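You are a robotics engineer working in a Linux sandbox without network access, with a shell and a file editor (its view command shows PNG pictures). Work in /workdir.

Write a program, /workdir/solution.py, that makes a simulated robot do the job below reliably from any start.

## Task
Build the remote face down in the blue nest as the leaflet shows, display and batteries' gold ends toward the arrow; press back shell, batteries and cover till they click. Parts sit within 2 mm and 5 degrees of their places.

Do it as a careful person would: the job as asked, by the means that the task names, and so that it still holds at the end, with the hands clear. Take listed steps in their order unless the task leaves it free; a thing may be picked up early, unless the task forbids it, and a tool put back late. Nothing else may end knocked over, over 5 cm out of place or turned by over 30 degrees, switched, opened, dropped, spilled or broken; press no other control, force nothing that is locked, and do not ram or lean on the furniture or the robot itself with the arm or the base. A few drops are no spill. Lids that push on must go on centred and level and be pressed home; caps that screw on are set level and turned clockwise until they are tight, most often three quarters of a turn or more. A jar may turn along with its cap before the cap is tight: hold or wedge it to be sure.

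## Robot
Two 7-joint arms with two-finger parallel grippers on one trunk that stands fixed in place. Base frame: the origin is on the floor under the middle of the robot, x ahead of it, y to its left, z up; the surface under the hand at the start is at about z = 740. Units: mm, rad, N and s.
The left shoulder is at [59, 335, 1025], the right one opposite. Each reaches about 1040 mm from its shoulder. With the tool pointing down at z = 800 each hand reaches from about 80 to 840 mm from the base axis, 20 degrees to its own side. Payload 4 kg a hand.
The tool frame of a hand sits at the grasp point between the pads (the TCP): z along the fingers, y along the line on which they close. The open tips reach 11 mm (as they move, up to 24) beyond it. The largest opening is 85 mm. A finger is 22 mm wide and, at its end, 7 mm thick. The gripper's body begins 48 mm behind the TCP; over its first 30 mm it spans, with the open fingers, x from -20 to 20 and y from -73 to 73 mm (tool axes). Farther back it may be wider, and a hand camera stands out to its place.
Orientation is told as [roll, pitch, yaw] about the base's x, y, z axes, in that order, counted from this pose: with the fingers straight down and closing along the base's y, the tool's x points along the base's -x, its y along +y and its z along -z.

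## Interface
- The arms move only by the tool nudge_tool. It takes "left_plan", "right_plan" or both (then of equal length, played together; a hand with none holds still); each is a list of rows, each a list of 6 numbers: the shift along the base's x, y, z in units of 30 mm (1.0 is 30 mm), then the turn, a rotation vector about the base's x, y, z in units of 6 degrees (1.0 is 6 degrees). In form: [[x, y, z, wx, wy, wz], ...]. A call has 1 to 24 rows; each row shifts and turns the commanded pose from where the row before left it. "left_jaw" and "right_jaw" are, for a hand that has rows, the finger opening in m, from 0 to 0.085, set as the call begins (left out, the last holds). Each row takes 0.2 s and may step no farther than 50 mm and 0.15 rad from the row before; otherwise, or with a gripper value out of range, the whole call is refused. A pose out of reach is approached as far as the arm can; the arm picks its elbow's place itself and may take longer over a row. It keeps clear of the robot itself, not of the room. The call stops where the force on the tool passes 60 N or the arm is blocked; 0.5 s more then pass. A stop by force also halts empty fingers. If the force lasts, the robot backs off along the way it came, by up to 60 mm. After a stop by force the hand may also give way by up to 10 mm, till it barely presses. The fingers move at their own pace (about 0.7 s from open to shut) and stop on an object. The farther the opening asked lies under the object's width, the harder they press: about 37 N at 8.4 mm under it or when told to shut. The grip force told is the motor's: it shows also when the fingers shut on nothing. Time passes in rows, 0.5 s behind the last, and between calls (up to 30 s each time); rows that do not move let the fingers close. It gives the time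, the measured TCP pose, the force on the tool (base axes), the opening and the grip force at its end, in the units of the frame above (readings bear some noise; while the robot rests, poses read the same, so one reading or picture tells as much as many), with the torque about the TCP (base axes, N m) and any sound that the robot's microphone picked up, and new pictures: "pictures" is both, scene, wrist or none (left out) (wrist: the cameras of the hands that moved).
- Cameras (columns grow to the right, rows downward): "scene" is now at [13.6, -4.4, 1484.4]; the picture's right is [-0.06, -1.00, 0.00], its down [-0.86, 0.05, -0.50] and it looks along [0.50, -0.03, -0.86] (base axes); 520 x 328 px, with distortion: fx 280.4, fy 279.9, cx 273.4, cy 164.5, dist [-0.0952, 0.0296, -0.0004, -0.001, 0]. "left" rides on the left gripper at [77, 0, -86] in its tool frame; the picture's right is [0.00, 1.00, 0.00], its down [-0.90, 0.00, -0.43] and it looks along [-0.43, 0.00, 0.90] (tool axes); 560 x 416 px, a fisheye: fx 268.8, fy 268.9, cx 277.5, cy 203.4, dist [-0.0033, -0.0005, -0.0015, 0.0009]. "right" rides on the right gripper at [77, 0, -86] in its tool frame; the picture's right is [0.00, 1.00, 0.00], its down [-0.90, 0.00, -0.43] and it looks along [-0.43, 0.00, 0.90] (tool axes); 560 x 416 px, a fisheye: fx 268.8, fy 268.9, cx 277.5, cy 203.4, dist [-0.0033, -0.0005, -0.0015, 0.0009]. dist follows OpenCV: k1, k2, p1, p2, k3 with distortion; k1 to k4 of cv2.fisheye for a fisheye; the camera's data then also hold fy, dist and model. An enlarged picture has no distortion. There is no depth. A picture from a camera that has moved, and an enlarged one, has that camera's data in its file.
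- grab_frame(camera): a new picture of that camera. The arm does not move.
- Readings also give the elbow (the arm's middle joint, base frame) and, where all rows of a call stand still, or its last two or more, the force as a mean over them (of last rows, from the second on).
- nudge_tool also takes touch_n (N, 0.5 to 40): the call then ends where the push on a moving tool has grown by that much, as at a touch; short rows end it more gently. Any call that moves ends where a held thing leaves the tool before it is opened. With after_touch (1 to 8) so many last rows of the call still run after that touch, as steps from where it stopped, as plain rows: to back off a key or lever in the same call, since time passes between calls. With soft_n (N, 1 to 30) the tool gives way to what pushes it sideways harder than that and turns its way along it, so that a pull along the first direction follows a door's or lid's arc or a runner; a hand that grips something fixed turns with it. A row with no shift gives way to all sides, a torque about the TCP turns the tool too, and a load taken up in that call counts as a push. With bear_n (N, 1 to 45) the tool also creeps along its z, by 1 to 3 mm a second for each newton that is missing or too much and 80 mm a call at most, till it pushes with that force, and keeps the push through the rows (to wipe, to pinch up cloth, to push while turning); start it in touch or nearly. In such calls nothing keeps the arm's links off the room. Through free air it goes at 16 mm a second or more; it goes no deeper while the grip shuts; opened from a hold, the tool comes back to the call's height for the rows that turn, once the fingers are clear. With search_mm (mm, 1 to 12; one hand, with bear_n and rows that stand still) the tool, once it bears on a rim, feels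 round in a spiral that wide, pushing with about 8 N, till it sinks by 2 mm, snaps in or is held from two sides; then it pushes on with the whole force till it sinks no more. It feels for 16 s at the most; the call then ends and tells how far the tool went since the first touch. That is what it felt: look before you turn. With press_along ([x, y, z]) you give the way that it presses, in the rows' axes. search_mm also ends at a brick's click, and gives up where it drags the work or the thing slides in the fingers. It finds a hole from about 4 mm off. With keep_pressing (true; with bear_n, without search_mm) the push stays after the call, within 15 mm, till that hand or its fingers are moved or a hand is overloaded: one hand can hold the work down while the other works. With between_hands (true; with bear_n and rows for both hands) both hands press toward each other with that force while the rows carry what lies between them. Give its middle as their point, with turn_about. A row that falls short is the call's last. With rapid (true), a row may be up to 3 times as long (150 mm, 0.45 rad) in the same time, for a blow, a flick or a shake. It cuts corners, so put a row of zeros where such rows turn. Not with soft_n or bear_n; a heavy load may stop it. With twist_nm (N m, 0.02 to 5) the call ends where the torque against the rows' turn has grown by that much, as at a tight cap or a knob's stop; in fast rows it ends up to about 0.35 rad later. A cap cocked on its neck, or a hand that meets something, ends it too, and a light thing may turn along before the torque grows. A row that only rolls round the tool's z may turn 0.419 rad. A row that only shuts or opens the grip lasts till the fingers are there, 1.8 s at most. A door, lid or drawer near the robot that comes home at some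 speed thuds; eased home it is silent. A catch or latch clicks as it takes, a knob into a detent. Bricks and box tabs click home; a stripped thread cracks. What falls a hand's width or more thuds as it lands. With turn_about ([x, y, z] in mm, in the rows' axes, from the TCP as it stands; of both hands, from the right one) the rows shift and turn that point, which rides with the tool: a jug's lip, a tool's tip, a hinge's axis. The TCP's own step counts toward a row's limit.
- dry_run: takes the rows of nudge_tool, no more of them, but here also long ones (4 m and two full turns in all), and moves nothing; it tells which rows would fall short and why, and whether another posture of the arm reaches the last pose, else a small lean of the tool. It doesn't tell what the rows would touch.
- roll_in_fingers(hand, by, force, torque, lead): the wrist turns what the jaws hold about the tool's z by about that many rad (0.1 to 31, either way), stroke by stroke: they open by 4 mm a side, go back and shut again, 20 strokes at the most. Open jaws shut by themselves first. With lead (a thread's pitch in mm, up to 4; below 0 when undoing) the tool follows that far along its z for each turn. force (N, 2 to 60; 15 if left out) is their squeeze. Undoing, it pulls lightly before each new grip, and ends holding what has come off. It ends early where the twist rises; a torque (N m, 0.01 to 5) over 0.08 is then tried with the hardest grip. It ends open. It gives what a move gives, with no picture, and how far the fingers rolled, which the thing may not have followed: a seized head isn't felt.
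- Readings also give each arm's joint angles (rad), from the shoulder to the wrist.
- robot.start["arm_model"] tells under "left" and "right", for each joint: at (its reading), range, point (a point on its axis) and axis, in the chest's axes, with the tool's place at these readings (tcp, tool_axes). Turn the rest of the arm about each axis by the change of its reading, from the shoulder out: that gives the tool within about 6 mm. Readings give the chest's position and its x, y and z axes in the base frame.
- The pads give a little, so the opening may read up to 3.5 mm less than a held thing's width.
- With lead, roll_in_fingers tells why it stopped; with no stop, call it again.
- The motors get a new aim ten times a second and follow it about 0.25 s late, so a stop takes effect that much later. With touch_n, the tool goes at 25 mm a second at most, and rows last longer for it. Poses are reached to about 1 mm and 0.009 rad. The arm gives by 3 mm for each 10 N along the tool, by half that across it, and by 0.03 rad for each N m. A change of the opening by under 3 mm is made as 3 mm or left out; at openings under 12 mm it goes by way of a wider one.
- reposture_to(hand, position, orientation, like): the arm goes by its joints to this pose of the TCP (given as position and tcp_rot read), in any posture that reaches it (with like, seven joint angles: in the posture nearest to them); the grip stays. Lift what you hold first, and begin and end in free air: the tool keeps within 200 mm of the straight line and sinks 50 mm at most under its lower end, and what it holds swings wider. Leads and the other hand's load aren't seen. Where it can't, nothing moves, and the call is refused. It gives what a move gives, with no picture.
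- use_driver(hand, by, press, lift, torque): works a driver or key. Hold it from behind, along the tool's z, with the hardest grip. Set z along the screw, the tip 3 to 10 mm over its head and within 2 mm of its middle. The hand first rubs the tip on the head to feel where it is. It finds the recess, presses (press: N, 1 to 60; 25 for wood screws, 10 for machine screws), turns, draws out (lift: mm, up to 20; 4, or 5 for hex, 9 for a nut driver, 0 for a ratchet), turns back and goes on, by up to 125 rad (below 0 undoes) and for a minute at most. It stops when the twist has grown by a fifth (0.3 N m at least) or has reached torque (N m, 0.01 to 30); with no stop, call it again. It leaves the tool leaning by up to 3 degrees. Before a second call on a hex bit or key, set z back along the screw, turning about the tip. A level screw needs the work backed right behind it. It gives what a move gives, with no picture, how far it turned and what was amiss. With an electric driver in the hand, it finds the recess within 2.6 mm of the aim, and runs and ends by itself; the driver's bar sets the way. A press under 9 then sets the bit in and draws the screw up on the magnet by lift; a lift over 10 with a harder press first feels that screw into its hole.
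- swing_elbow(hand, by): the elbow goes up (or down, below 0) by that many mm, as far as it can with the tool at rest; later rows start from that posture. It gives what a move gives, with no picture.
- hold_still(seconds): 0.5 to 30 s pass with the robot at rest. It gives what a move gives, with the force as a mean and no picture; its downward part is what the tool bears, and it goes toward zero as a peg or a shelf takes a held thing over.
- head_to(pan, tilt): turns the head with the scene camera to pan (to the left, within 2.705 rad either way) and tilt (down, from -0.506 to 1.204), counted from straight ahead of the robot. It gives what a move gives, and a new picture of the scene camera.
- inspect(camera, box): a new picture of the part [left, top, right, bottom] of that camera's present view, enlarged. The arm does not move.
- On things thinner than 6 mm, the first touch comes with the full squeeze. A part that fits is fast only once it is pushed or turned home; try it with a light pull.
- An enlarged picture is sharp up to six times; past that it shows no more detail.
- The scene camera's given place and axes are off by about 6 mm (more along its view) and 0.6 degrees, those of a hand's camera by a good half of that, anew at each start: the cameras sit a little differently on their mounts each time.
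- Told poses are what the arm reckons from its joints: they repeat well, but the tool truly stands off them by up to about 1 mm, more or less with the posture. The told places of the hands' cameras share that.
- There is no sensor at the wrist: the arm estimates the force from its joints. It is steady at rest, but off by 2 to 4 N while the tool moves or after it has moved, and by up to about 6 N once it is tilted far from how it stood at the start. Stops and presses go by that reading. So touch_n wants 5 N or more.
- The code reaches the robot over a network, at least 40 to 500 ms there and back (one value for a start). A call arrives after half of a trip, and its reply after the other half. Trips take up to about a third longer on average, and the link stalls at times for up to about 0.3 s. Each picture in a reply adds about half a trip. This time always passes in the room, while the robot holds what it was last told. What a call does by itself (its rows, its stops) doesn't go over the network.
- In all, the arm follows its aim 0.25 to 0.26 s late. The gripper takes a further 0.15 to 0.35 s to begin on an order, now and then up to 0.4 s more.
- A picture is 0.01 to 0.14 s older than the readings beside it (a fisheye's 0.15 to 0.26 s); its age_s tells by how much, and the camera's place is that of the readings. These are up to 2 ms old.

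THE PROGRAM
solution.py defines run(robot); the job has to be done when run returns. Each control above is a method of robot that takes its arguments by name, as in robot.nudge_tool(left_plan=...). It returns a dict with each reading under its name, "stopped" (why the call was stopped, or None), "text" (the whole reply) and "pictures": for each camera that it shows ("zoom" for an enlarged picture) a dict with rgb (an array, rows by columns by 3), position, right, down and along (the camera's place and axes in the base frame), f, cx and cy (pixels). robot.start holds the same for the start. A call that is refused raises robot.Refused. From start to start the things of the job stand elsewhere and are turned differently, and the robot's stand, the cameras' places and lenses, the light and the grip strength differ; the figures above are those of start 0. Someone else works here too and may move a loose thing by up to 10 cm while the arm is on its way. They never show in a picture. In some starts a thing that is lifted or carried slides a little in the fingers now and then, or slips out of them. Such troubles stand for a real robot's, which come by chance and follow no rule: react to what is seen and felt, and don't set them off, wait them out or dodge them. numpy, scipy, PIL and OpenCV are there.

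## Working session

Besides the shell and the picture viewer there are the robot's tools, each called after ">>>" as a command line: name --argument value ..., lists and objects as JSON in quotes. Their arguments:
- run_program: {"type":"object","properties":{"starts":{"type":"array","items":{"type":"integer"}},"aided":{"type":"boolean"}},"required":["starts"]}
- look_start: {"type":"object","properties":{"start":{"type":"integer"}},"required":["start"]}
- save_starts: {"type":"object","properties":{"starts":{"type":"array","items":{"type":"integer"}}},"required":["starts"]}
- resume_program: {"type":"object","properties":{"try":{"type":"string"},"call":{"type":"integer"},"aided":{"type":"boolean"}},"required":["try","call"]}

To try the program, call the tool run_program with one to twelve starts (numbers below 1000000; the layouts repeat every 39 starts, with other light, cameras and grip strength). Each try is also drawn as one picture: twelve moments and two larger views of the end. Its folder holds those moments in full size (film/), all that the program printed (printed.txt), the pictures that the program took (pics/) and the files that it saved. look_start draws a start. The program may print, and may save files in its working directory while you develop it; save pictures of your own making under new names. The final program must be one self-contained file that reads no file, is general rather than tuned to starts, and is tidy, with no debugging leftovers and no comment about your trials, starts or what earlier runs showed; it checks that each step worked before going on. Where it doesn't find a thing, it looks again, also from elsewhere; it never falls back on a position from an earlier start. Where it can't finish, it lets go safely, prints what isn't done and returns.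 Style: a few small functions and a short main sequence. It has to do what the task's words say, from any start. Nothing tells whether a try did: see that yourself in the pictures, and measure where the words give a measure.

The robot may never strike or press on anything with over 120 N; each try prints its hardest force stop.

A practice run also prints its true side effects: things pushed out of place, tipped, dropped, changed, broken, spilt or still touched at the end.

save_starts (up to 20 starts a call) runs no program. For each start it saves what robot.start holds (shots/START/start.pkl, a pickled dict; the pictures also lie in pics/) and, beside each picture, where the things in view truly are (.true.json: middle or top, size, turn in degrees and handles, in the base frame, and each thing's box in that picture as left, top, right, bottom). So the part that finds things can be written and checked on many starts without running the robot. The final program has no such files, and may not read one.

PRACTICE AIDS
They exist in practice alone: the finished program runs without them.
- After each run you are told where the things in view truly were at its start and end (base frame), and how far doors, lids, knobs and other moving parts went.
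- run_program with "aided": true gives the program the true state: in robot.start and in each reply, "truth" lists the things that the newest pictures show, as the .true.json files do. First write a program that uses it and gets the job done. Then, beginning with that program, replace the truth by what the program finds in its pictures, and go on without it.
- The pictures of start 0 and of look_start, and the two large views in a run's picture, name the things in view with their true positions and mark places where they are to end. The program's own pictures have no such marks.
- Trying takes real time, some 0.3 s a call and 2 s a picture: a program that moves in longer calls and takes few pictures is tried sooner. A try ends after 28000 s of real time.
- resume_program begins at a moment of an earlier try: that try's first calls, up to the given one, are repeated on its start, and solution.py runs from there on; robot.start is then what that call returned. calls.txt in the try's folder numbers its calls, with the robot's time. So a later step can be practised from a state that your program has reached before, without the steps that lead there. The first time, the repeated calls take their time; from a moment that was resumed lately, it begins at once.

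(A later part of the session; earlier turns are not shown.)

```bash
cd /workdir && grep -h -E "RESULT|pick infra|Trying|Error" runs/025_start*/dbg.txt | cut -c1-150
```

```text
pick infrared window ('right', array([  0.8,   0. ,  29.5, 180. ,  12. ,   0. ]), 18, np.float64(0.2))
RESULT 0 0 at [-0.3  0.4 -2.9 -0.2  0.1  0. ] [-0.5, 0.2, 2.1]
RESULT 0.5 0 at [ 0.5 -0.4 -3.   0.2 -0.   0. ] [-1.1, 0.4, 0.6]
RESULT -0.5 0 at [-0.1 -0.4 -3.5  0.  -0.   0. ] [0.2, 0.9, 1.6]
RESULT 0 0.5 at [-0.2  0.7 -3.  -0.1 -0.   0.2] [-1.3, -0.1, 0.2]
RESULT 0 -0.5 at [-0.1 -0.5 -3.5 -0.3 -0.  -0.3] [-1.8, -0.2, 0.6]
RESULT 1 0 at [ 1.1 -0.2 -3.4  0.2 -0.   0.2] [-1.2, 1.9, 1.0]
RESULT -1 0 at [-1.4 -0.3 -2.8 -0.1  0.  -0.4] [-0.7, -0.1, 0.6]
RESULT 0 1 at [ 0.1  1.1 -2.6  0.2  0.  -0.1] [-2.6, 0.3, 0.3]
RESULT 0 -1 at [-0.1 -1.  -3.1 -0.2  0.  -0.1] [-0.6, 0.7, 1.7]
RESULT 1.5 0 at [ 1.9 -0.2 -3.1  0.3  0.   0.3] [-0.9, 0.7, 2.1]
RESULT -1.5 0 at [-1.1  0.8 -3.4  0.2  0.  -0.1] [-1.4, 0.0, 0.1]
RESULT 0 1.5 at [-0.   1.4 -3.2  0.3 -0.1 -0.1] [-0.5, 0.8, 2.1]
RESULT 0 0 at [-0.4  0.3 -2.9 -0.1  0.1 -0.2] [-1.6, 0.7, 1.9]
pick infrared window ('left', array([  0.8,   0. ,  29.5,  -0. , -12. ,  -0. ]), 18, np.float64(0.6))
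pick infrared window ('right', array([-0.8, -0. , 29.5, -0. , 12. ,  0. ]), 18, np.float64(0.2))
RESULT 0 0 at [ 0.3  0.3 -3.1 -0.1 -0.1 -0. ] [1.9, 1.3, -0.4]
RESULT 0.5 0 at [-0.8 -0.4 -2.3  0.1  0.  -0. ] [1.1, 0.3, 0.4]
RESULT -0.5 0 at [ 0.6  0.8 -2.5 -0.2 -0.1  0.5] [1.4, 1.4, -0.7]
RESULT 0 0.5 at [ 0.2 -0.8 -3.6  0.2 -0.1 -0. ] [-0.1, -0.3, -0.6]
RESULT 0 -0.5 at [ 0.   0.6 -3.3 -0.3 -0.1 -0. ] [-0.1, -0.2, -1.0]
RESULT 1 0 at [-0.7  0.3 -3.1  0.  -0.  -0.1] [1.8, 0.4, -0.4]
RESULT -1 0 at [ 1.5  0.5 -3.6 -0.1 -0.   0.4] [1.3, -0.5, -0.1]
RESULT 0 1 at [ 0.3 -0.8 -2.7 -0.2 -0.  -0.1] [1.0, 0.2, 0.8]
RESULT 0 -1 at [-0.4  1.1 -2.9  0.2  0.1  0.1] [2.4, 1.4, 0.7]
RESULT 1.5 0 at [-1.8 -0.1 -2.7 -0.1 -0.   0.1] [0.5, 1.1, -1.0]
RESULT -1.5 0 at [ 1.  -0.5 -3.4  0.2 -0.1 -0.3] [1.6, -0.3, -0.7]
RESULT 0 1.5 at [ 0.3 -1.5 -3.2  0.2  0.1  0.1] [1.1, 0.7, 0.3]
RESULT 0 0 at [-0.6  0.4 -3.1 -0.1  0.  -0.3] [0.6, 1.1, 0.9]
```

```bash
cd /workdir && ls && ls src dev runs && cat build.sh
```

```text
__pycache__
build.sh
crop.py
dev
mos.py
pics
refit.py
resid.py
runs
shots
show.py
solution.py
src
start0
truth.py
dev:
arm0.py
cal.pkl
exp_full.py
exp_ir.py
exp_lift.py
exp_survey.py
fitdims.py
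geo.py
lib0.py
off.py

runs:
002_start1
004_start0
005_start0
006_start2
007_start0
008_start14
008_start15
009_start0
010_start0
011_start0
012_start3
013_start3
014_start3
015_start2
016_start2
017_start2
018_start2
019_start14
019_start22
020_start44
020_start76
021_start39
021_start40
021_start41
021_start42
021_start43
021_start45
021_start46
021_start47
021_start48
021_start49
021_start50
021_start51
022_start0
022_start11
022_start16
022_start28
022_start36
022_start7
023_start30
024_start30
025_start2
025_start26
025_start30
tmp

src:
1_shapes.py
2_vision.py
3_arm.py
4_bench.py
5_task.py
9_debug.py
#!/bin/sh
# build.sh [debug]
cd /workdir && cat src/[1-5]_*.py > solution.py
[ "$1" = debug ] && cat src/9_debug.py >> solution.py
python -m py_compile solution.py && wc -l solution.py
```

```bash
cd /workdir && cat src/1_shapes.py
```

```text
"""Builds the remote control in the blue nest, in the order of the leaflet.

Lengths are in mm, angles in degrees, poses are 4 x 4 matrices in the base frame. A part's frame has x toward the
end that goes to the arrow, z up and its origin in the middle of its underside. A hand's frame sits at the TCP, with
z up along the gripper, y along the closing line and the camera toward -x.
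"""
from dataclasses import dataclass, field, replace
from functools import cached_property
from itertools import product

import cv2
import numpy as np
from numpy.linalg import inv, norm
from scipy.spatial.transform import Rotation

TABLE = 740.0

# ---------------------------------------------------------------- poses


def pose(x=0.0, y=0.0, z=0.0, yaw=0.0, pitch=0.0, roll=0.0):
    T = np.eye(4)
    T[:3, :3] = Rotation.from_euler('xyz', [roll, pitch, yaw], degrees=True).as_matrix()
    T[:3, 3] = x, y, z
    return T


def six(T):
    """The arguments of pose() that give T."""
    return np.r_[T[:3, 3], Rotation.from_matrix(T[:3, :3]).as_euler('xyz', degrees=True)[::-1]]


def carried(T, points):
    return np.asarray(points, float) @ T[:3, :3].T + T[:3, 3]


def raised(T, by):
    return pose(z=by) @ T


def tilt(T):
    return np.degrees(np.arccos(np.clip(T[2, 2], -1, 1)))


def tip(opening):
    """How far the fingertips reach below the TCP."""
    return 57.5 * np.cos(np.arcsin((opening - 11) / 115)) - 33.0


# ---------------------------------------------------------------- the parts, as seen from above
# An edge sample is x, y, lower z, upper z, the outward normal's x and y, and how the inside differs from the outside.
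ANY, LIGHT, DARK, RED, GREEN, GOLD = range(6)
CONTRASTS = np.array([(0, 0, 0), (1, 1, 1), (-1, -1, -1), (3, -3, 0), (-3, 3, 0), (1.5, 1.5, -3)]) / 3


def line(a, b, low, high, shade, step=3.0):
    a, b = np.array(a, float), np.array(b, float)
    count = max(1, round(norm(b - a) / step))
    dx, dy = (b - a) / norm(b - a)
    return [(*(a + (b - a) * (i + 0.5) / count), low, high, dy, -dx, shade) for i in range(count)]


def rect(x0, x1, y0, y1, low, high, shade, corner=0.7, step=3.0):
    (x0, x1), (y0, y1) = sorted((x0, x1)), sorted((y0, y1))
    cx, cy = min(corner, (x1 - x0) / 4), min(corner, (y1 - y0) / 4)
    sides = (((x0 + cx, y0), (x1 - cx, y0)), ((x1, y0 + cy), (x1, y1 - cy)),
             ((x1 - cx, y1), (x0 + cx, y1)), ((x0, y1 - cy), (x0, y0 + cy)))
    return [s for a, b in sides if norm(np.subtract(a, b)) > 1.5 for s in line(a, b, low, high, shade, step)]


def disc(x, y, radius, low, high, shade, count=8):
    turns = np.arange(count) * 2 * np.pi / count
    return [(x + radius * c, y + radius * s, low, high, c, s, shade) for c, s in zip(np.cos(turns), np.sin(turns))]


def hole(samples):
    return [(x, y, low, high, -nx, -ny, shade) for x, y, low, high, nx, ny, shade in samples]


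def spots(xs, ys, z):
    return [(x, y, z) for x, y in product(xs, ys)]


def nest_edges():
    found = rect(-94.6, 94.6, -44.7, 44.7, -12, -2.7, ANY, 3, 4)
    for a, b, c in (((87.3, -8.5), (94, 0), (87.3, 8.5)), ((11.8, -43.2), (41, -37), (11.8, -30.8))):
        found += line(a, b, -2, -2, GOLD, 2) + line(b, c, -2, -2, GOLD, 2) + line(c, a, -2, -2, GOLD, 2)
    return found


def front_edges():
    found = rect(-76.55, 76.55, -25.3, 25.3, 0, 4.6, LIGHT, 6, 4)
    keys = [(26.83, 64.15, -15.2, 15.2), (5.03, 18.11, -6.54, 6.54)]
    for side in (1, -1):
        keys += [(5.03, 18.11, 10.87 * side, 19.46 * side), (-8.3, -1.5, 1.2 * side, 16.75 * side)]
    keys += [(x - 3.2, x + 3.2, y - 5.47, y + 5.47) for x in (-18.39, -29.19, -39.99) for y in (-12.76, 0, 12.76)]
    return found + [s for key in keys for s in hole(rect(*key, 2, 2, LIGHT, 1, 4))]


def keypad_edges():
    rows = [(24.7, (-15.18, 0, 15.18)), (8.2, (-9, 9))] + [(x, (-12.78, 0, 12.78)) for x in (-5.3, -16.1, -26.9)]
    dots = [s for x, ys in rows for y in ys for s in disc(x, y, 1.93, 6, 6, DARK)]
    return dots + rect(-33.3, 33.7, -21.25, 21.25, 4, 6, ANY, 4)


def board_edges():
    found = rect(-69.5, 65.45, -21.45, 21.45, 0, 1.2, ANY, 1) + rect(23.54, 35.66, -6.06, 6.06, 1.2, 2.7, ANY, 1, 2)
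    found += disc(4.56, 0, 4, 1.2, 12.1, ANY)
    for side in (1, -1):
        found += rect(-56.7, -49.6, 9 * side, 15 * side, 1.3, 1.3, ANY, 0.7, 2)
        found += hole(disc(-62.4, 12.9 * side, 1.95, 0, 1.2, ANY))
    return found


def back_edges():
    found = [(x, y, 0, 16.2 if x > -10 else 10.4, *rest) for x, y, _, _, *rest in
             rect(-76.5, 76.5, -25.3, 25.3, 0, 0, LIGHT, 6, 4)]
    for side in (1, -1):
        found += hole(rect(-68.66, -23.28, 6.28 * side, 17.66 * side, 10.6, 10.6, LIGHT, 3, 4))
    found += rect(-63.45, -62.15, -4.16, 4.16, 10.6, 10.6, DARK, 0.5, 2)
    found += rect(-29.99, -28.69, -4.16, 4.16, 10.6, 10.6, DARK, 0.5, 2)
    found += rect(-33.5, -25.18, -0.65, 0.65, 10.6, 10.6, DARK, 0.5, 2)
    return found + rect(12.1, 48, -16, 16, 16.8, 16.8, ANY, 1, 4)


def window_edges(half, height, bevel=0.0):
    found = []
    for side in (1, -1):
        found += line((half * side, -8 * side), (half * side, 8 * side), 0, height, RED, 1.5)
        found += line(((half - 1) * side, 9 * side), ((1 - half) * side, 9 * side), bevel, height - bevel, RED, half / 8)
    return found


def battery_edges():
    found = []
    for a, b, shade in ((-20, -8, GREEN), (7, 11, GREEN), (13.5, 20.5, GOLD)):
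        found += line((a, -5.25), (b, -5.25), 0, 0, shade, 1.2) + line((b, 5.25), (a, 5.25), 0, 0, shade, 1.2)
    for turn in np.radians(np.linspace(-45, 45, 7)):
        y, z = 5.25 * np.sin(turn), 5.25 * np.cos(turn)
        found += [(12.3, y, z, z, -1, 0, GOLD), (21.6, y, -z, z, 1, 0, GOLD), (-22.0, y, -z, z, -1, 0, ANY)]
    return found


def both_sides(*boxes):
    return [box for x0, x1, y0, y1, top in boxes for box in ((x0, x1, y0, y1, top), (x0, x1, -y1, -y0, top))]


def across(width, xs, y=0.0, yaws=(0, 180)):
    return [(x, y, yaw, width) for x, yaw in product(xs, yaws)]


@dataclass(eq=False)
class Shape:
    """size: half length, half width, height. colours: points on it by the colour that they have.
    grips: x, y, yaw and width. hold: from the best to the highest level of the fingertips in a grip.
    boxes: its bulk, each from x to x, from y to y and up to a top. sway: how far from level it is likely to lie.
    twin: it looks and fits the same after half a turn. rolls: it is a cylinder about x, with its origin on the axis."""
    size: tuple
    edges: list
    colours: dict = field(default_factory=dict)
    grips: list = ()
    hold: tuple = (0, 0)
    boxes: list = ()
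    sway: float = 10.0
    twin: bool = False
    rolls: bool = False

    def __post_init__(self):
        length, width, height = self.size
        self.edges = np.array(self.edges, float)
        self.boxes = np.array(self.boxes or [(-length, length, -width, width, height)], float)
        self.underside = np.array(spots(*(np.linspace(-half, half, 3 + int(half / 2)) for half in (length, width)),
                                        -height if self.rolls else 0))


NEST = Shape(
    (94.6, 44.7, 4), nest_edges(),
    {'blue': spots(range(-80, 81, 20), (-30, 0, 30), -2), 'gold': [(90, 0, -2), (17, -37, -2), (24, -37, -2)]},
    boxes=both_sides((-94.6, 94.6, 0, 44.7, -2), (-73, 73, 21.6, 25.2, 0), (78, 85.6, 10.7, 19.2, 4),
                     (-85.6, -78, 10.7, 19.2, 4), (49, 66.8, 26.8, 34.4, 4), (-66.8, -49, 26.8, 34.4, 4)))
FRONT = Shape(
    (76.55, 25.3, 4.6), front_edges(), {'white': spots((-70, -62, -54, 22, 70), (-17, 0, 17), 2) + spots((35, 55), (-20, 20), 2)},
    across(50.6, (0, -12, 12, -24, 24, -36, 36, -55, 55)), (0.3, 1.1),
    both_sides((-76.5, 76.5, 0, 25.3, 2), (-76.5, 76.5, 23.6, 25.3, 4.6), (-76.5, -74.8, 0, 25.3, 4.6), (69, 76.5, 0, 25.3, 4.6),
               (44, 54, 21.7, 23.6, 8.4), (-61, -51, 21.7, 23.6, 8.4), (-66, -60.5, 10, 16, 8.4)))
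RIM = Shape(FRONT.size, rect(-76.55, 76.55, -25.3, 25.3, 0, 4.6, LIGHT, 6, 2))
DISPLAY = Shape(
    (22, 19, 4.5), rect(-22, 22, -19, 19, 2, 4.5, ANY, 2) + rect(-13.95, 19.15, -16, 16, 4.5, 4.5, ANY, 1, 2)
    + rect(-21, -15.95, -15, 15, 4.5, 4.5, RED, 0.7, 2), {'orange': spots([-18.5], range(-12, 13, 4), 4.5)},
    across(38, (-14, -10, 0, 10)) + across(44, [0], 0, (90, -90)), (0.3, 1.3))
KEYPAD = Shape(
    (33.5, 21.25, 6), keypad_edges(), {'grey': spots((-21.5, -10.7, 1.5, 16), (-16, -6, 6, 16), 6)},
    across(42.5, (0, -10, 10, -20, 20)) + [grip for y in (0, -10, 10) for grip in across(67, [0], y, (90, -90))], (0.7, 2.3))
WINDOW = Shape(
    (2, 9, 11), window_edges(2, 11), {'red': spots([0], range(-6, 7, 3), 7)},
    across(18, [0]), (4, 6.5), sway=1.5, twin=True)
FALLEN_WINDOW = Shape(
    (5.5, 9, 4), window_edges(5.5, 4, 0.8), {'red': spots((-3, 3), (-6, 0, 6), 3)},
    across(18, [0]), (0.2, 0.8), sway=1.5, twin=True)
BOARD = Shape(
    (69.5, 21.45, 1.2), board_edges(), {'green': spots((-42, -28, -14, 16, 44, 58), (-16, 8, 16), 1.2)},
    across(8, [4.56], 0, range(0, 360, 20)), (4.5, 7.5),
    [(-69.5, 69, -21.45, 21.45, 1.2), (0.5, 8.6, -4, 4, 12.1), (23.5, 35.7, -6, 6, 2.7)])
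BACK = Shape(
    (76.5, 25.3, 16.8), back_edges(), {'white': spots((-3, 6, 55, 68), (-16, 0, 16), 16.8) + spots((-72, -55, -40, -18), [0], 10.6)},
    across(50.6, (6, -6, 18, -18, 30, -30)), (3, 6.5), [(-76.5, 76.5, -25.3, 25.3, 10.6), (-12.8, 76.5, -25.3, 25.3, 16.8)])
BATTERY = Shape(
    (22.25, 5.25, 5.25), battery_edges(), {'gold': spots((15, 19), [0], 2), 'green': spots((-16, -4, 8), [0], 2)},
    across(10.5, (0, -6, 6, -12, 12)), (-3, -1.2), sway=2, rolls=True)
COVER = Shape(
    (31.3, 25.05, 6.2), rect(-31.3, 31.3, -25.05, 25.05, 0, 5.6, LIGHT, 6, 2),
    {'white': spots((-25, -8, 8, 25), (-19, 0, 19), 6.2), 'other': spots((-38, 38), (-15, 0, 15), 3) + spots((-20, 0, 20), (-32, 32), 3)},
    across(50.1, (0, -10, 10, -18, 18)) + [grip for y in (0, -12, 12) for grip in across(62.6, [0], y, (90, -90))], (0.5, 2.3),
    twin=True)

# What is fixed round the nest, in its frame: table, trays, screw tabs, battery cradles, rests, bin and walls.
FIXTURES = np.array(
    [*NEST.boxes, (-900, 900, -900, 900, -12)]
    + both_sides((-92.5, 92.5, 104, 329, -8), (-11, 11, 45, 67, -7), (-11, 11, 82, 104, -7), (-11, 11, 329, 351, -7))
    + [(-54, -42, y + side - 1.5, y + side + 1.5, 2.5) for y in (-215, -290) for side in (-7.5, 7.5)]
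    + [(-65.5, 65.5, 111, 159, 0), (-80, -20, 197, 233, 0), (33, 67, 202, 228, 0), (-55, 55, 281, 307, 0),
       (24.5, 75.5, -240, -190, 0), (44, 56, -298.5, -285.5, 0), (155, 400, 380, 560, 125)]
    + both_sides((-900, 900, 590, 900, 900)))
```

```bash
cd /workdir && cat src/2_vision.py src/3_arm.py
```

```text
# ---------------------------------------------------------------- seeing


def soft(value, low, high):
    return np.clip((value - low) / (high - low), 0, 1)


def sample(image, pixels):
    return cv2.remap(image, pixels.astype(np.float32), None, cv2.INTER_LINEAR, borderMode=cv2.BORDER_REPLICATE)


class View:
    """An enlarged picture, with the camera that took it and, for a hand's camera, the arm."""

    def __init__(self, picture, arm=None):
        self.arm, self.rgb = arm, picture['rgb']
        self.focal, self.centre = picture['f'], np.array([picture['cx'], picture['cy']])
        self.told = camera_pose(picture)
        self.smooth = cv2.GaussianBlur(self.rgb.astype(np.float32) + 8, (0, 0), 1.0)
        self.light = np.log(self.smooth)
        self.clear = np.pad(np.ones(np.subtract(self.rgb.shape[:2], 10), np.uint8), 5)
        if arm:
            self.hand, self.opening = arm.pose, arm.opening

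    @property
    def camera(self):
        return self.told @ self.arm.camera_error if self.arm else self.told

    def pixels(self, points):
        seen = carried(inv(self.camera), points)
        return self.centre + self.focal * seen[..., :2] / np.maximum(seen[..., 2:], 1)

    def shows(self, points):
        """Which points lie in the picture and not behind the gripper or a blanked thing."""
        column, row = np.moveaxis(self.pixels(points).clip(0, np.array(self.clear.shape[::-1]) - 1).astype(int), -1, 0)
        clear = self.clear[row, column] > 0
        if self.arm:
            eye = carried(inv(self.hand), self.camera[:3, 3])
            ray = carried(inv(self.hand), points) - eye
            for x in (-12, 12):
                share = (x - eye[0]) / np.maximum(ray[..., 0], 1e-3)
                gap, z = self.opening / 2 - abs(eye[1] + share * ray[..., 1]), eye[2] + share * ray[..., 2]
                clear &= (share > 1) | (z < -tip(self.opening) - 1) | (gap > np.where(z > 15, 8, 0.7)) & (z < 42)
        return clear

    def blank(self, shape, T):
        """Leaves out what lies behind a thing from now on."""
        length, width, height = np.add(shape.size, 1)
        corners = product((-length, length), (-width, width), (shape.underside[0, 2], height))
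        cv2.fillConvexPoly(self.clear, cv2.convexHull(self.pixels(carried(T, list(corners))).astype(np.int32)), 0)

    @cached_property
    def tints(self):
        """Red and blue against green, and lightness, all counted from the table's."""
        red, green, blue = np.moveaxis(self.light, 2, 0)
        tints = np.dstack([red - green, blue - green, (red + green + blue) / 3])
        table = tints[(abs(tints[..., 0] + 0.18) < 0.1) & (abs(tints[..., 1] + 0.1) < 0.07)]
        return tints - (np.median(table, 0) if len(table) > 3000 else [-0.18, -0.1, np.median(tints[..., 2])])


def camera_pose(picture):
    left, _, right = np.linalg.svd(np.column_stack([picture['right'], picture['down'], picture['along']]))
    T = pose(*picture['position'])
    T[:3, :3] = left @ right
    return T


def colour_share(tints, colour):
    """From 0 to 1, how surely the tints are of that colour."""
    red, blue, light = np.moveaxis(tints, -1, 0)
    tests = {
        'other': lambda: 1 - tests['white'](),
        'white': lambda: soft(np.hypot(red - 0.15, blue - 0.1), 0.11, 0.06) * soft(light, -0.3, 0.1),
        'grey': lambda: soft(np.hypot(red - 0.09, blue - 0.16), 0.1, 0.05) * soft(light, -0.3, -0.05),
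        'blue': lambda: soft(blue - red, 0.25, 0.45) * soft(blue, 0.2, 0.3),
        'green': lambda: soft(red + blue, -0.05, -0.25) * soft(red, 0.1, 0),
        'gold': lambda: soft(red - blue, 0.4, 0.7) * soft(2 * red + 1.6 * blue, 0.1, -0.1),
        'orange': lambda: soft(red - blue, 0.3, 0.55) * soft(red, 0.3, 0.4) * soft(2 * red + 1.6 * blue, 0, 0.2),
        'red': lambda: soft(red, 0.3, 0.55) * soft(blue, -0.1, 0.05)}
    return tests[colour]().astype(np.float32)


def outline(shape, T, eye):
    """The edge samples as they stand out for an eye: points and tangents in the part's frame, and shades.
    Where a side shows as so thin a strip that its two edges cannot be told apart, they are left out."""
    eye = carried(inv(T), eye)
    roll = pose(roll=np.degrees(np.arctan2(-eye[1], eye[2])) if shape.rolls else 0)[:3, :3]
    eye = eye @ roll
    x, y, low, high, nx, ny, shade = shape.edges.T
    strip = (nx * (eye[0] - x) + ny * (eye[1] - y)) * (high - low) / eye[2]
    plain = (strip < 0.3) | (strip > 1.1) | (shade >= RED)
    points, tangents = np.c_[x, y, np.where(strip > 0, low, high)], np.c_[-ny, nx, 0 * nx]
    return points[plain] @ roll.T, tangents[plain] @ roll.T, shade[plain].astype(int)


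def peak(curves, merit):
    """For each curve, the place and height of its summit of most merit; the height is 0 where it has none."""
    before, here, after = curves[:, :-2], curves[:, 1:-1], curves[:, 2:]
    merit = merit[:, 1:-1] * (here >= before) * (here >= after)
    best = np.arange(len(curves)), merit.argmax(1)
    before, here, after = before[best], here[best], after[best]
    return best[1] + 1 + np.clip((before - after) / np.minimum(before - 2 * here + after, -1e-6) / 2, -0.5, 0.5), here * (merit[best] > 0)


def match(view, shape, T, reach):
    """Seeks each edge sample within reach of where T puts it. Gives the samples in view, the pixels at which they
    were found, their normals per mm and how clear they were."""
    points, tangents, shade = outline(shape, T, view.camera[:3, 3])
    shown = view.shows(carried(T, points))
    if shown.sum() < 3:
        return np.zeros((0, 3)), np.zeros((0, 2)), np.zeros((0, 2)), np.zeros(0)
    points, tangents, shade = points[shown], tangents[shown], shade[shown]
    pixels = view.pixels(carried(T, points))
    along = view.pixels(carried(T, points + tangents)) - pixels
    along /= norm(along, axis=1, keepdims=True)
    inward = np.c_[along[:, 1], -along[:, 0]]
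    scale = view.focal / carried(inv(view.camera) @ T, points)[:, 2].clip(20)
    span = int(reach * np.median(scale)) + 4
    steps = np.arange(-span, span + 1)
    tracks = pixels[:, None] + inward[:, None] * steps[:, None]
    profile = sum(sample(view.smooth, tracks + aside * along[:, None]) for aside in (-1.5, 0, 1.5)) / 3
    slope = np.gradient(np.log(profile), axis=1)
    strength = np.where(shade[:, None] == ANY, norm(slope, axis=2) / 1.5, (slope * CONTRASTS[shade, None]).sum(2))
    rough, height = peak(strength, np.sqrt(strength.clip(0, 0.15)) * np.exp(-(steps / span) ** 2))
    steep = norm(np.gradient(profile, axis=1), axis=2)
    near = (abs(steps + span - rough[:, None]) < 0.7 * scale[:, None] + 1) * steep
    fine, found = peak(steep, near)
    shift = np.where(found > 0, fine, rough) - span
    return points, pixels + inward * shift[:, None], inward / scale[:, None], soft(height, 0.008, 0.03)


def misses(view, T, matched):
    """By how many mm the samples miss the edges that were found."""
    points, pixels, normals, _ = matched
    return ((view.pixels(carried(T, points)) - pixels) * normals).sum(1)


def solve(errors, weights, start, doubt, slack):
    """Least squares that ignores errors far beyond slack, with a pull of the unknowns toward 0 within doubt."""
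    x, doubt = np.array(start, float), np.array(doubt, float)
    now = errors(x)
    slopes = np.column_stack([(errors(x + step) - now) / 0.01 for step in np.eye(len(x)) * 0.01])
    for widen in (4, 2, 1, 1):
        trust = weights / (1 + (now / slack / widen) ** 2) / (slack + 0.25) ** 2
        step = -np.linalg.solve((slopes.T * trust) @ slopes + np.diag(doubt ** -2.0), (slopes.T * trust) @ now + x / doubt ** 2)
        x, now = x + step, now + slopes @ step
    return x


def fit(views, shape, guess, reaches=(3, 2, 1.2, 0.7, 0.5), doubt=(5, 5, 5, 5, 5, 5)):
    """The pose that lays the shape's edges on those in the views, and the share of them that then agree."""
    x = np.zeros(6)
    for reach in reaches:
        matches = [match(view, shape, guess @ pose(*x), reach) for view in views]

        def errors(x):
            T = guess @ pose(*x)
            return np.concatenate([misses(view, T, matched) for view, matched in zip(views, matches)])
        weights = np.concatenate([matched[3] for matched in matches])
        x = solve(errors, weights, x, doubt, reach / 3)
    agree = weights * soft(abs(errors(x)), 0.7, 0.35)
    return guess @ pose(*x), agree.sum() / max(len(agree), len(shape.edges) / 2)


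def calibrate(arm, views, nest):
    """Finds how the hand's camera sits on its mount from several views of the nest. Gives the nest's pose."""
    x, seen = np.zeros(9), [fit([view], NEST, nest, (10, 6, 3, 1.5, 0.8), (9, 9, 5, 5, 1, 1))[0] for view in views]

    def errors(x):
        arm.camera_error = pose(*x[:6])
        return np.concatenate([misses(view, nest @ pose(x[6], x[7], 0, x[8]), matched) for view, matched in zip(views, matches)])
    for reach in (0.8, 1.5, 0.8, 0.5):
        matches = [match(view, NEST, T, reach) for view, T in zip(views, seen)]
        x = solve(errors, np.concatenate([matched[3] for matched in matches]), x, (4, 4, 4, 0.5, 0.5, 0.5, 20, 20, 9), reach)
        errors(x)
        seen = [nest @ pose(x[6], x[7], 0, x[8])] * len(views)
    return seen[0]


def colour_score(views, shape, T):
    """How well the colours at T are those of the shape."""
    scores = []
    for colour, points in shape.colours.items():
        points = carried(T, points)
        shares = [colour_share(sample(view.tints, view.pixels(points)[None])[0], colour)[view.shows(points)] for view in views]
        scores.append(max(share.sum() / len(points) for share in shares))
    return np.prod(scores)


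class Plan:
    """A view redrawn from straight above at 1 mm a pixel, with how strongly edges run in each of 16 directions."""
    HALF, LEVEL = 330, TABLE + 11

    def __init__(self, view, allowed):
        self.view = view
        ray = view.camera[:3, :3] @ [*(np.array(view.rgb.shape[1::-1]) / 2 - view.centre) / view.focal, 1]
        self.corner = (view.camera[:3, 3] + ray * (self.LEVEL - view.camera[2, 3]) / ray[2])[:2] - self.HALF
        cells = np.moveaxis(np.mgrid[:2 * self.HALF, :2 * self.HALF], 0, 2)
        points = np.dstack([cells + self.corner, np.full(cells.shape[:2], self.LEVEL)])
        pixels, self.shown = view.pixels(points), view.shows(points)
        self.allowed = self.shown & allowed(points)
        self.tints = sample(view.tints, pixels)
        light = sample(view.light, pixels)
        slope = np.stack([cv2.Sobel(light, -1, 0, 1), cv2.Sobel(light, -1, 1, 0)], -1) / 8
        steepest = np.take_along_axis(slope, norm(slope, axis=3).argmax(2)[..., None, None], 2)[:, :, 0]
        self.edges = np.stack([self.directions(slope.mean(2), False), self.directions(steepest, True)])

    def directions(self, slope, either_way):
        size = norm(slope, axis=2)
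        clear, layers = soft(size, 0.015, 0.06) * self.shown, []
        for turn in np.arange(16) * np.pi / 8:
            facing = -(slope @ np.float32([np.cos(turn), np.sin(turn)])) / (size + 1e-6)
            layer = clear * soft(abs(facing) if either_way else facing, 0.8, 0.96)
            layers.append(cv2.GaussianBlur(cv2.dilate(layer, np.ones((3, 3))), (0, 0), 1.0))
        return np.stack(layers)

    def search(self, shape, count=3):
        """The likeliest level poses of the shape, with their scores."""
        size = 2 * self.HALF
        shares = {colour: cv2.blur(colour_share(self.tints, colour) * self.allowed, (3, 3)) for colour in shape.colours}
        main, anchor = next(iter(shape.colours.items()))
        anchor = np.mean(anchor, 0)[:2]
        blot = max(3, int(np.ptp(shape.colours[main], axis=0).min(initial=99, where=[True, True, False])))
        cells = 2 * np.argwhere(cv2.blur(shares[main], (blot, blot))[::2, ::2] > 0.3)
        if not len(cells):
            return []
        cells = cells[::1 + len(cells) // 8000] @ [size, 1]
        edges = shape.edges[::1 + len(shape.edges) // 100]
        yaws = np.arange(0, 180 if shape.twin else 360, np.clip(250 / max(shape.size[:2]), 4, 10))
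        scores = np.zeros((len(yaws), len(cells)))
        for score, yaw in zip(scores, yaws):
            turn = pose(yaw=yaw)[:2, :2]

            def taken(image, points, layers=0):
                offsets = np.round((points[:, :2] - anchor) @ turn.T).astype(int) @ [size, 1] + layers * size * size
                return image.ravel().take(cells[:, None] + offsets, mode='clip').mean(1)
            facing = np.degrees(np.arctan2(edges[:, 5], edges[:, 4])) + yaw + 180 * (edges[:, 6] == DARK)
            score += taken(self.edges, edges, np.round(facing / 22.5).astype(int) % 16 + 16 * ~np.isin(edges[:, 6], (LIGHT, DARK)))
            score += sum(taken(shares[c], np.array(p)) for c, p in shape.colours.items()) / len(shares) / 2
        found = []
        for _ in range(count):
            i, j = np.unravel_index(scores.argmax(), scores.shape)
            at = pose(*(self.corner + divmod(cells[j], size)), self.LEVEL - shape.edges[:, 3].mean(), yaws[i])
            found.append((scores[i, j], at @ pose(*-anchor)))
            near = np.hypot(cells // size - cells[j] // size, cells % size - cells[j] % size) < 12
            scores[np.ix_(abs((yaws - yaws[i] + 180) % 360 - 180) < 30, near)] = 0
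        return found


def candidates(plans, shape):
    """Poses at which the plans' views may show the shape, with their scores, the best first."""
    views, found = [plan.view for plan in plans], []
    hits = sorted(((score, T, plan.view) for plan in plans for score, T in plan.search(shape)), key=lambda hit: -hit[0])
    for _, T, view in hits[:12]:
        ray = T[:3, 3] - view.camera[:3, 3]
        near = [v for v in views if v.shows(carried(T, shape.edges[:, :3])).mean() > 0.5] or [view]
        guesses = [pose(*ray * (TABLE + height - T[2, 3]) / ray[2]) @ T for height in (1, 7, 13, 19)]
        T, agreement = max((fit(near, shape, guess, (4, 3, 2, 1.2, 0.7), (5, 5, 4, 8, shape.sway, shape.sway)) for guess in guesses), key=lambda f: f[1])
        if TABLE - 6 < T[2, 3] < TABLE + 42 and tilt(T) < 40:
            found.append((agreement * (0.3 + 0.7 * colour_score(near, shape, T)), T))
    return sorted(found, key=lambda f: -f[0])


# ---------------------------------------------------------------- the arms

CRUISE = TABLE + 84     # of the TCP: what hangs from the fingers then clears all parts
MOUNT = pose(-77, 0, 86, 90, 0, 154.5)
BULK = np.array(spots((-20, 20), (-73, 0, 73), 48) + spots((-100, -55), (-28, 28), 68) + spots((-100, -55), (-28, 28), 105)
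                + [point for z in (90, 150, 310) for point in spots((-42, 42), (-42, 42), z)], float)


class Setback(Exception):
    """A step did not work; it may after another look."""


def fingertips(width, opening):
    """Points on the ends of the fingers as they shut from an opening to a width; first one finger's, then the other's."""
    profile = [(-11, 14), (-11, 3), (-10, 0.8), (-8, 0), (-4, 0), (0, 0), (4, 0), (8, 0), (10, 0.8), (11, 3), (11, 14)]
    ys = np.linspace(width / 2 + 0.5, opening / 2 + 7, 4)
    return np.array([(x, side * y, z - tip(width)) for side in (1, -1) for y in ys for x, z in profile])


def sunk(points, T, boxes, margin=1.0):
    """How far the points would have to rise to clear the boxes of a thing at T; below 0 if they are clear."""
    x, y, z = carried(inv(T), points).T[:, :, None]
    x0, x1, y0, y1, top = boxes.T
    return np.where((x > x0 - margin) & (x < x1 + margin) & (y > y0 - margin) & (y < y1 + margin), top - z, -999).max()


def cruising(T):
    return raised(T, max(0.0, CRUISE - T[2, 3]))


class Arm:
    """One arm with its camera. aim is the pose that it was last told to take."""

    def __init__(self, robot, name):
        self.robot, self.name, self.side = robot, name, 1 if name == 'left' else -1
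        self.shoulder = np.array([60.0, 330.0 * self.side, 1025.0])
        self.lens, self.camera_error = robot.start['pictures'][name], np.eye(4)
        self.read(robot.start)
        self.aim = self.pose

    def read(self, reply):
        self.pose = pose(*reply[self.name + '_position'], *np.degrees(reply[self.name + '_tcp_rot'])[::-1])
        self.opening = reply[self.name + '_grip_width']
        return reply

    def wrist(self, T):
        return carried(T, [0, 0, 309.5]) - self.shoulder

    def twist(self, T):
        """The wrist's bearing from the shoulder, and the hand's turn from there within the last joint's range."""
        x, y, _ = self.wrist(T)
        bearing = np.degrees(np.arctan2(y, x))
        return bearing, (self.side * (six(T)[3] - bearing) + 18) % 360 - 18

    def reaches(self, T):
        return 300 < norm(self.wrist(T)) and norm(self.wrist(cruising(T))) < 724 and 10 < self.twist(T)[1] < 315

    def unwound(self, T):
        bearing, turn = self.twist(T)
        return np.r_[T[:3, 3], bearing + self.side * turn, six(T)[4:]]

    def unfold(self):
        """Takes a ready posture with the elbow up, from whatever posture the arm is in."""
        self.read(self.robot.reposture_to(hand=self.name, position=[400, 270 * self.side, 1020], orientation=[0, 0, 0.17 * self.side],
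                                          like=[-0.2, 0.25, -0.6, 1.8, 0.15, 1.2, 2.5]))
        self.aim = self.pose

    def rows(self, goals, step):
        rows = []
        for here, there in zip([self.aim, *goals], goals):
            start = self.unwound(here)
            way = self.unwound(there) - start
            count = int(np.ceil(max(norm(way[:3]) / step, abs(way[3:]).sum() / 7.5, 0.1)))
            poses = [pose(*start + np.round(way * i / count, 1)) for i in range(count + 1)]
            rows += [[*(b[:3, 3] - a[:3, 3]) / 30, *Rotation.from_matrix(b[:3, :3] @ a[:3, :3].T).as_rotvec(degrees=True) / 6]
                     for a, b in zip(poses, poses[1:])]
        return rows

    def move(self, *goals, opening=None, step=40.0, rest=0, **settings):
        """Goes through the goals in straight lines. Gives the last reply."""
        rows = self.rows(goals, step) + [[0.0] * 6] * rest
        if opening is not None:
            settings[self.name + '_jaw'] = float(np.clip(opening, 0, 85)) / 1000
        for first in range(0, len(rows), 24):
            reply = self.read(self.robot.nudge_tool(**{self.name + '_plan': rows[first:first + 24]}, **settings))
            if reply['stopped']:
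                break
        aim = goals[-1] if goals else self.aim
        off = six(inv(aim) @ self.pose)
        strayed = norm(off[:3]) > 4 or norm(off[3:]) > 2
        self.aim = self.pose if reply['stopped'] or strayed else aim @ pose(*off / 2)
        if 'touch_n' not in settings and 'bear_n' not in settings and (reply['stopped'] or norm(off[:3]) > 15):
            raise Setback(f'the {self.name} arm did not get through: {reply["stopped"]}')
        return reply

    def look(self, target, size):
        """An enlarged picture of a patch round the target."""
        x, y, z = carried(inv(self.pose @ MOUNT), target)
        aside = max(np.hypot(x, y), 1e-6)
        middle = np.array([self.lens['cx'], self.lens['cy']]) + self.lens['f'] * np.arctan2(aside, z) * np.array([x, y]) / aside
        half = np.clip(self.lens['f'] * np.arctan(size / 2 / np.hypot(aside, z)), 47, 165)
        middle = np.clip(middle, half, np.array(self.lens['rgb'].shape[1::-1]) - half)
        reply = self.robot.inspect(camera=self.name, box=[int(v) for v in (*middle - half, *middle + half)])
        return View(reply['pictures']['zoom'], self)
```

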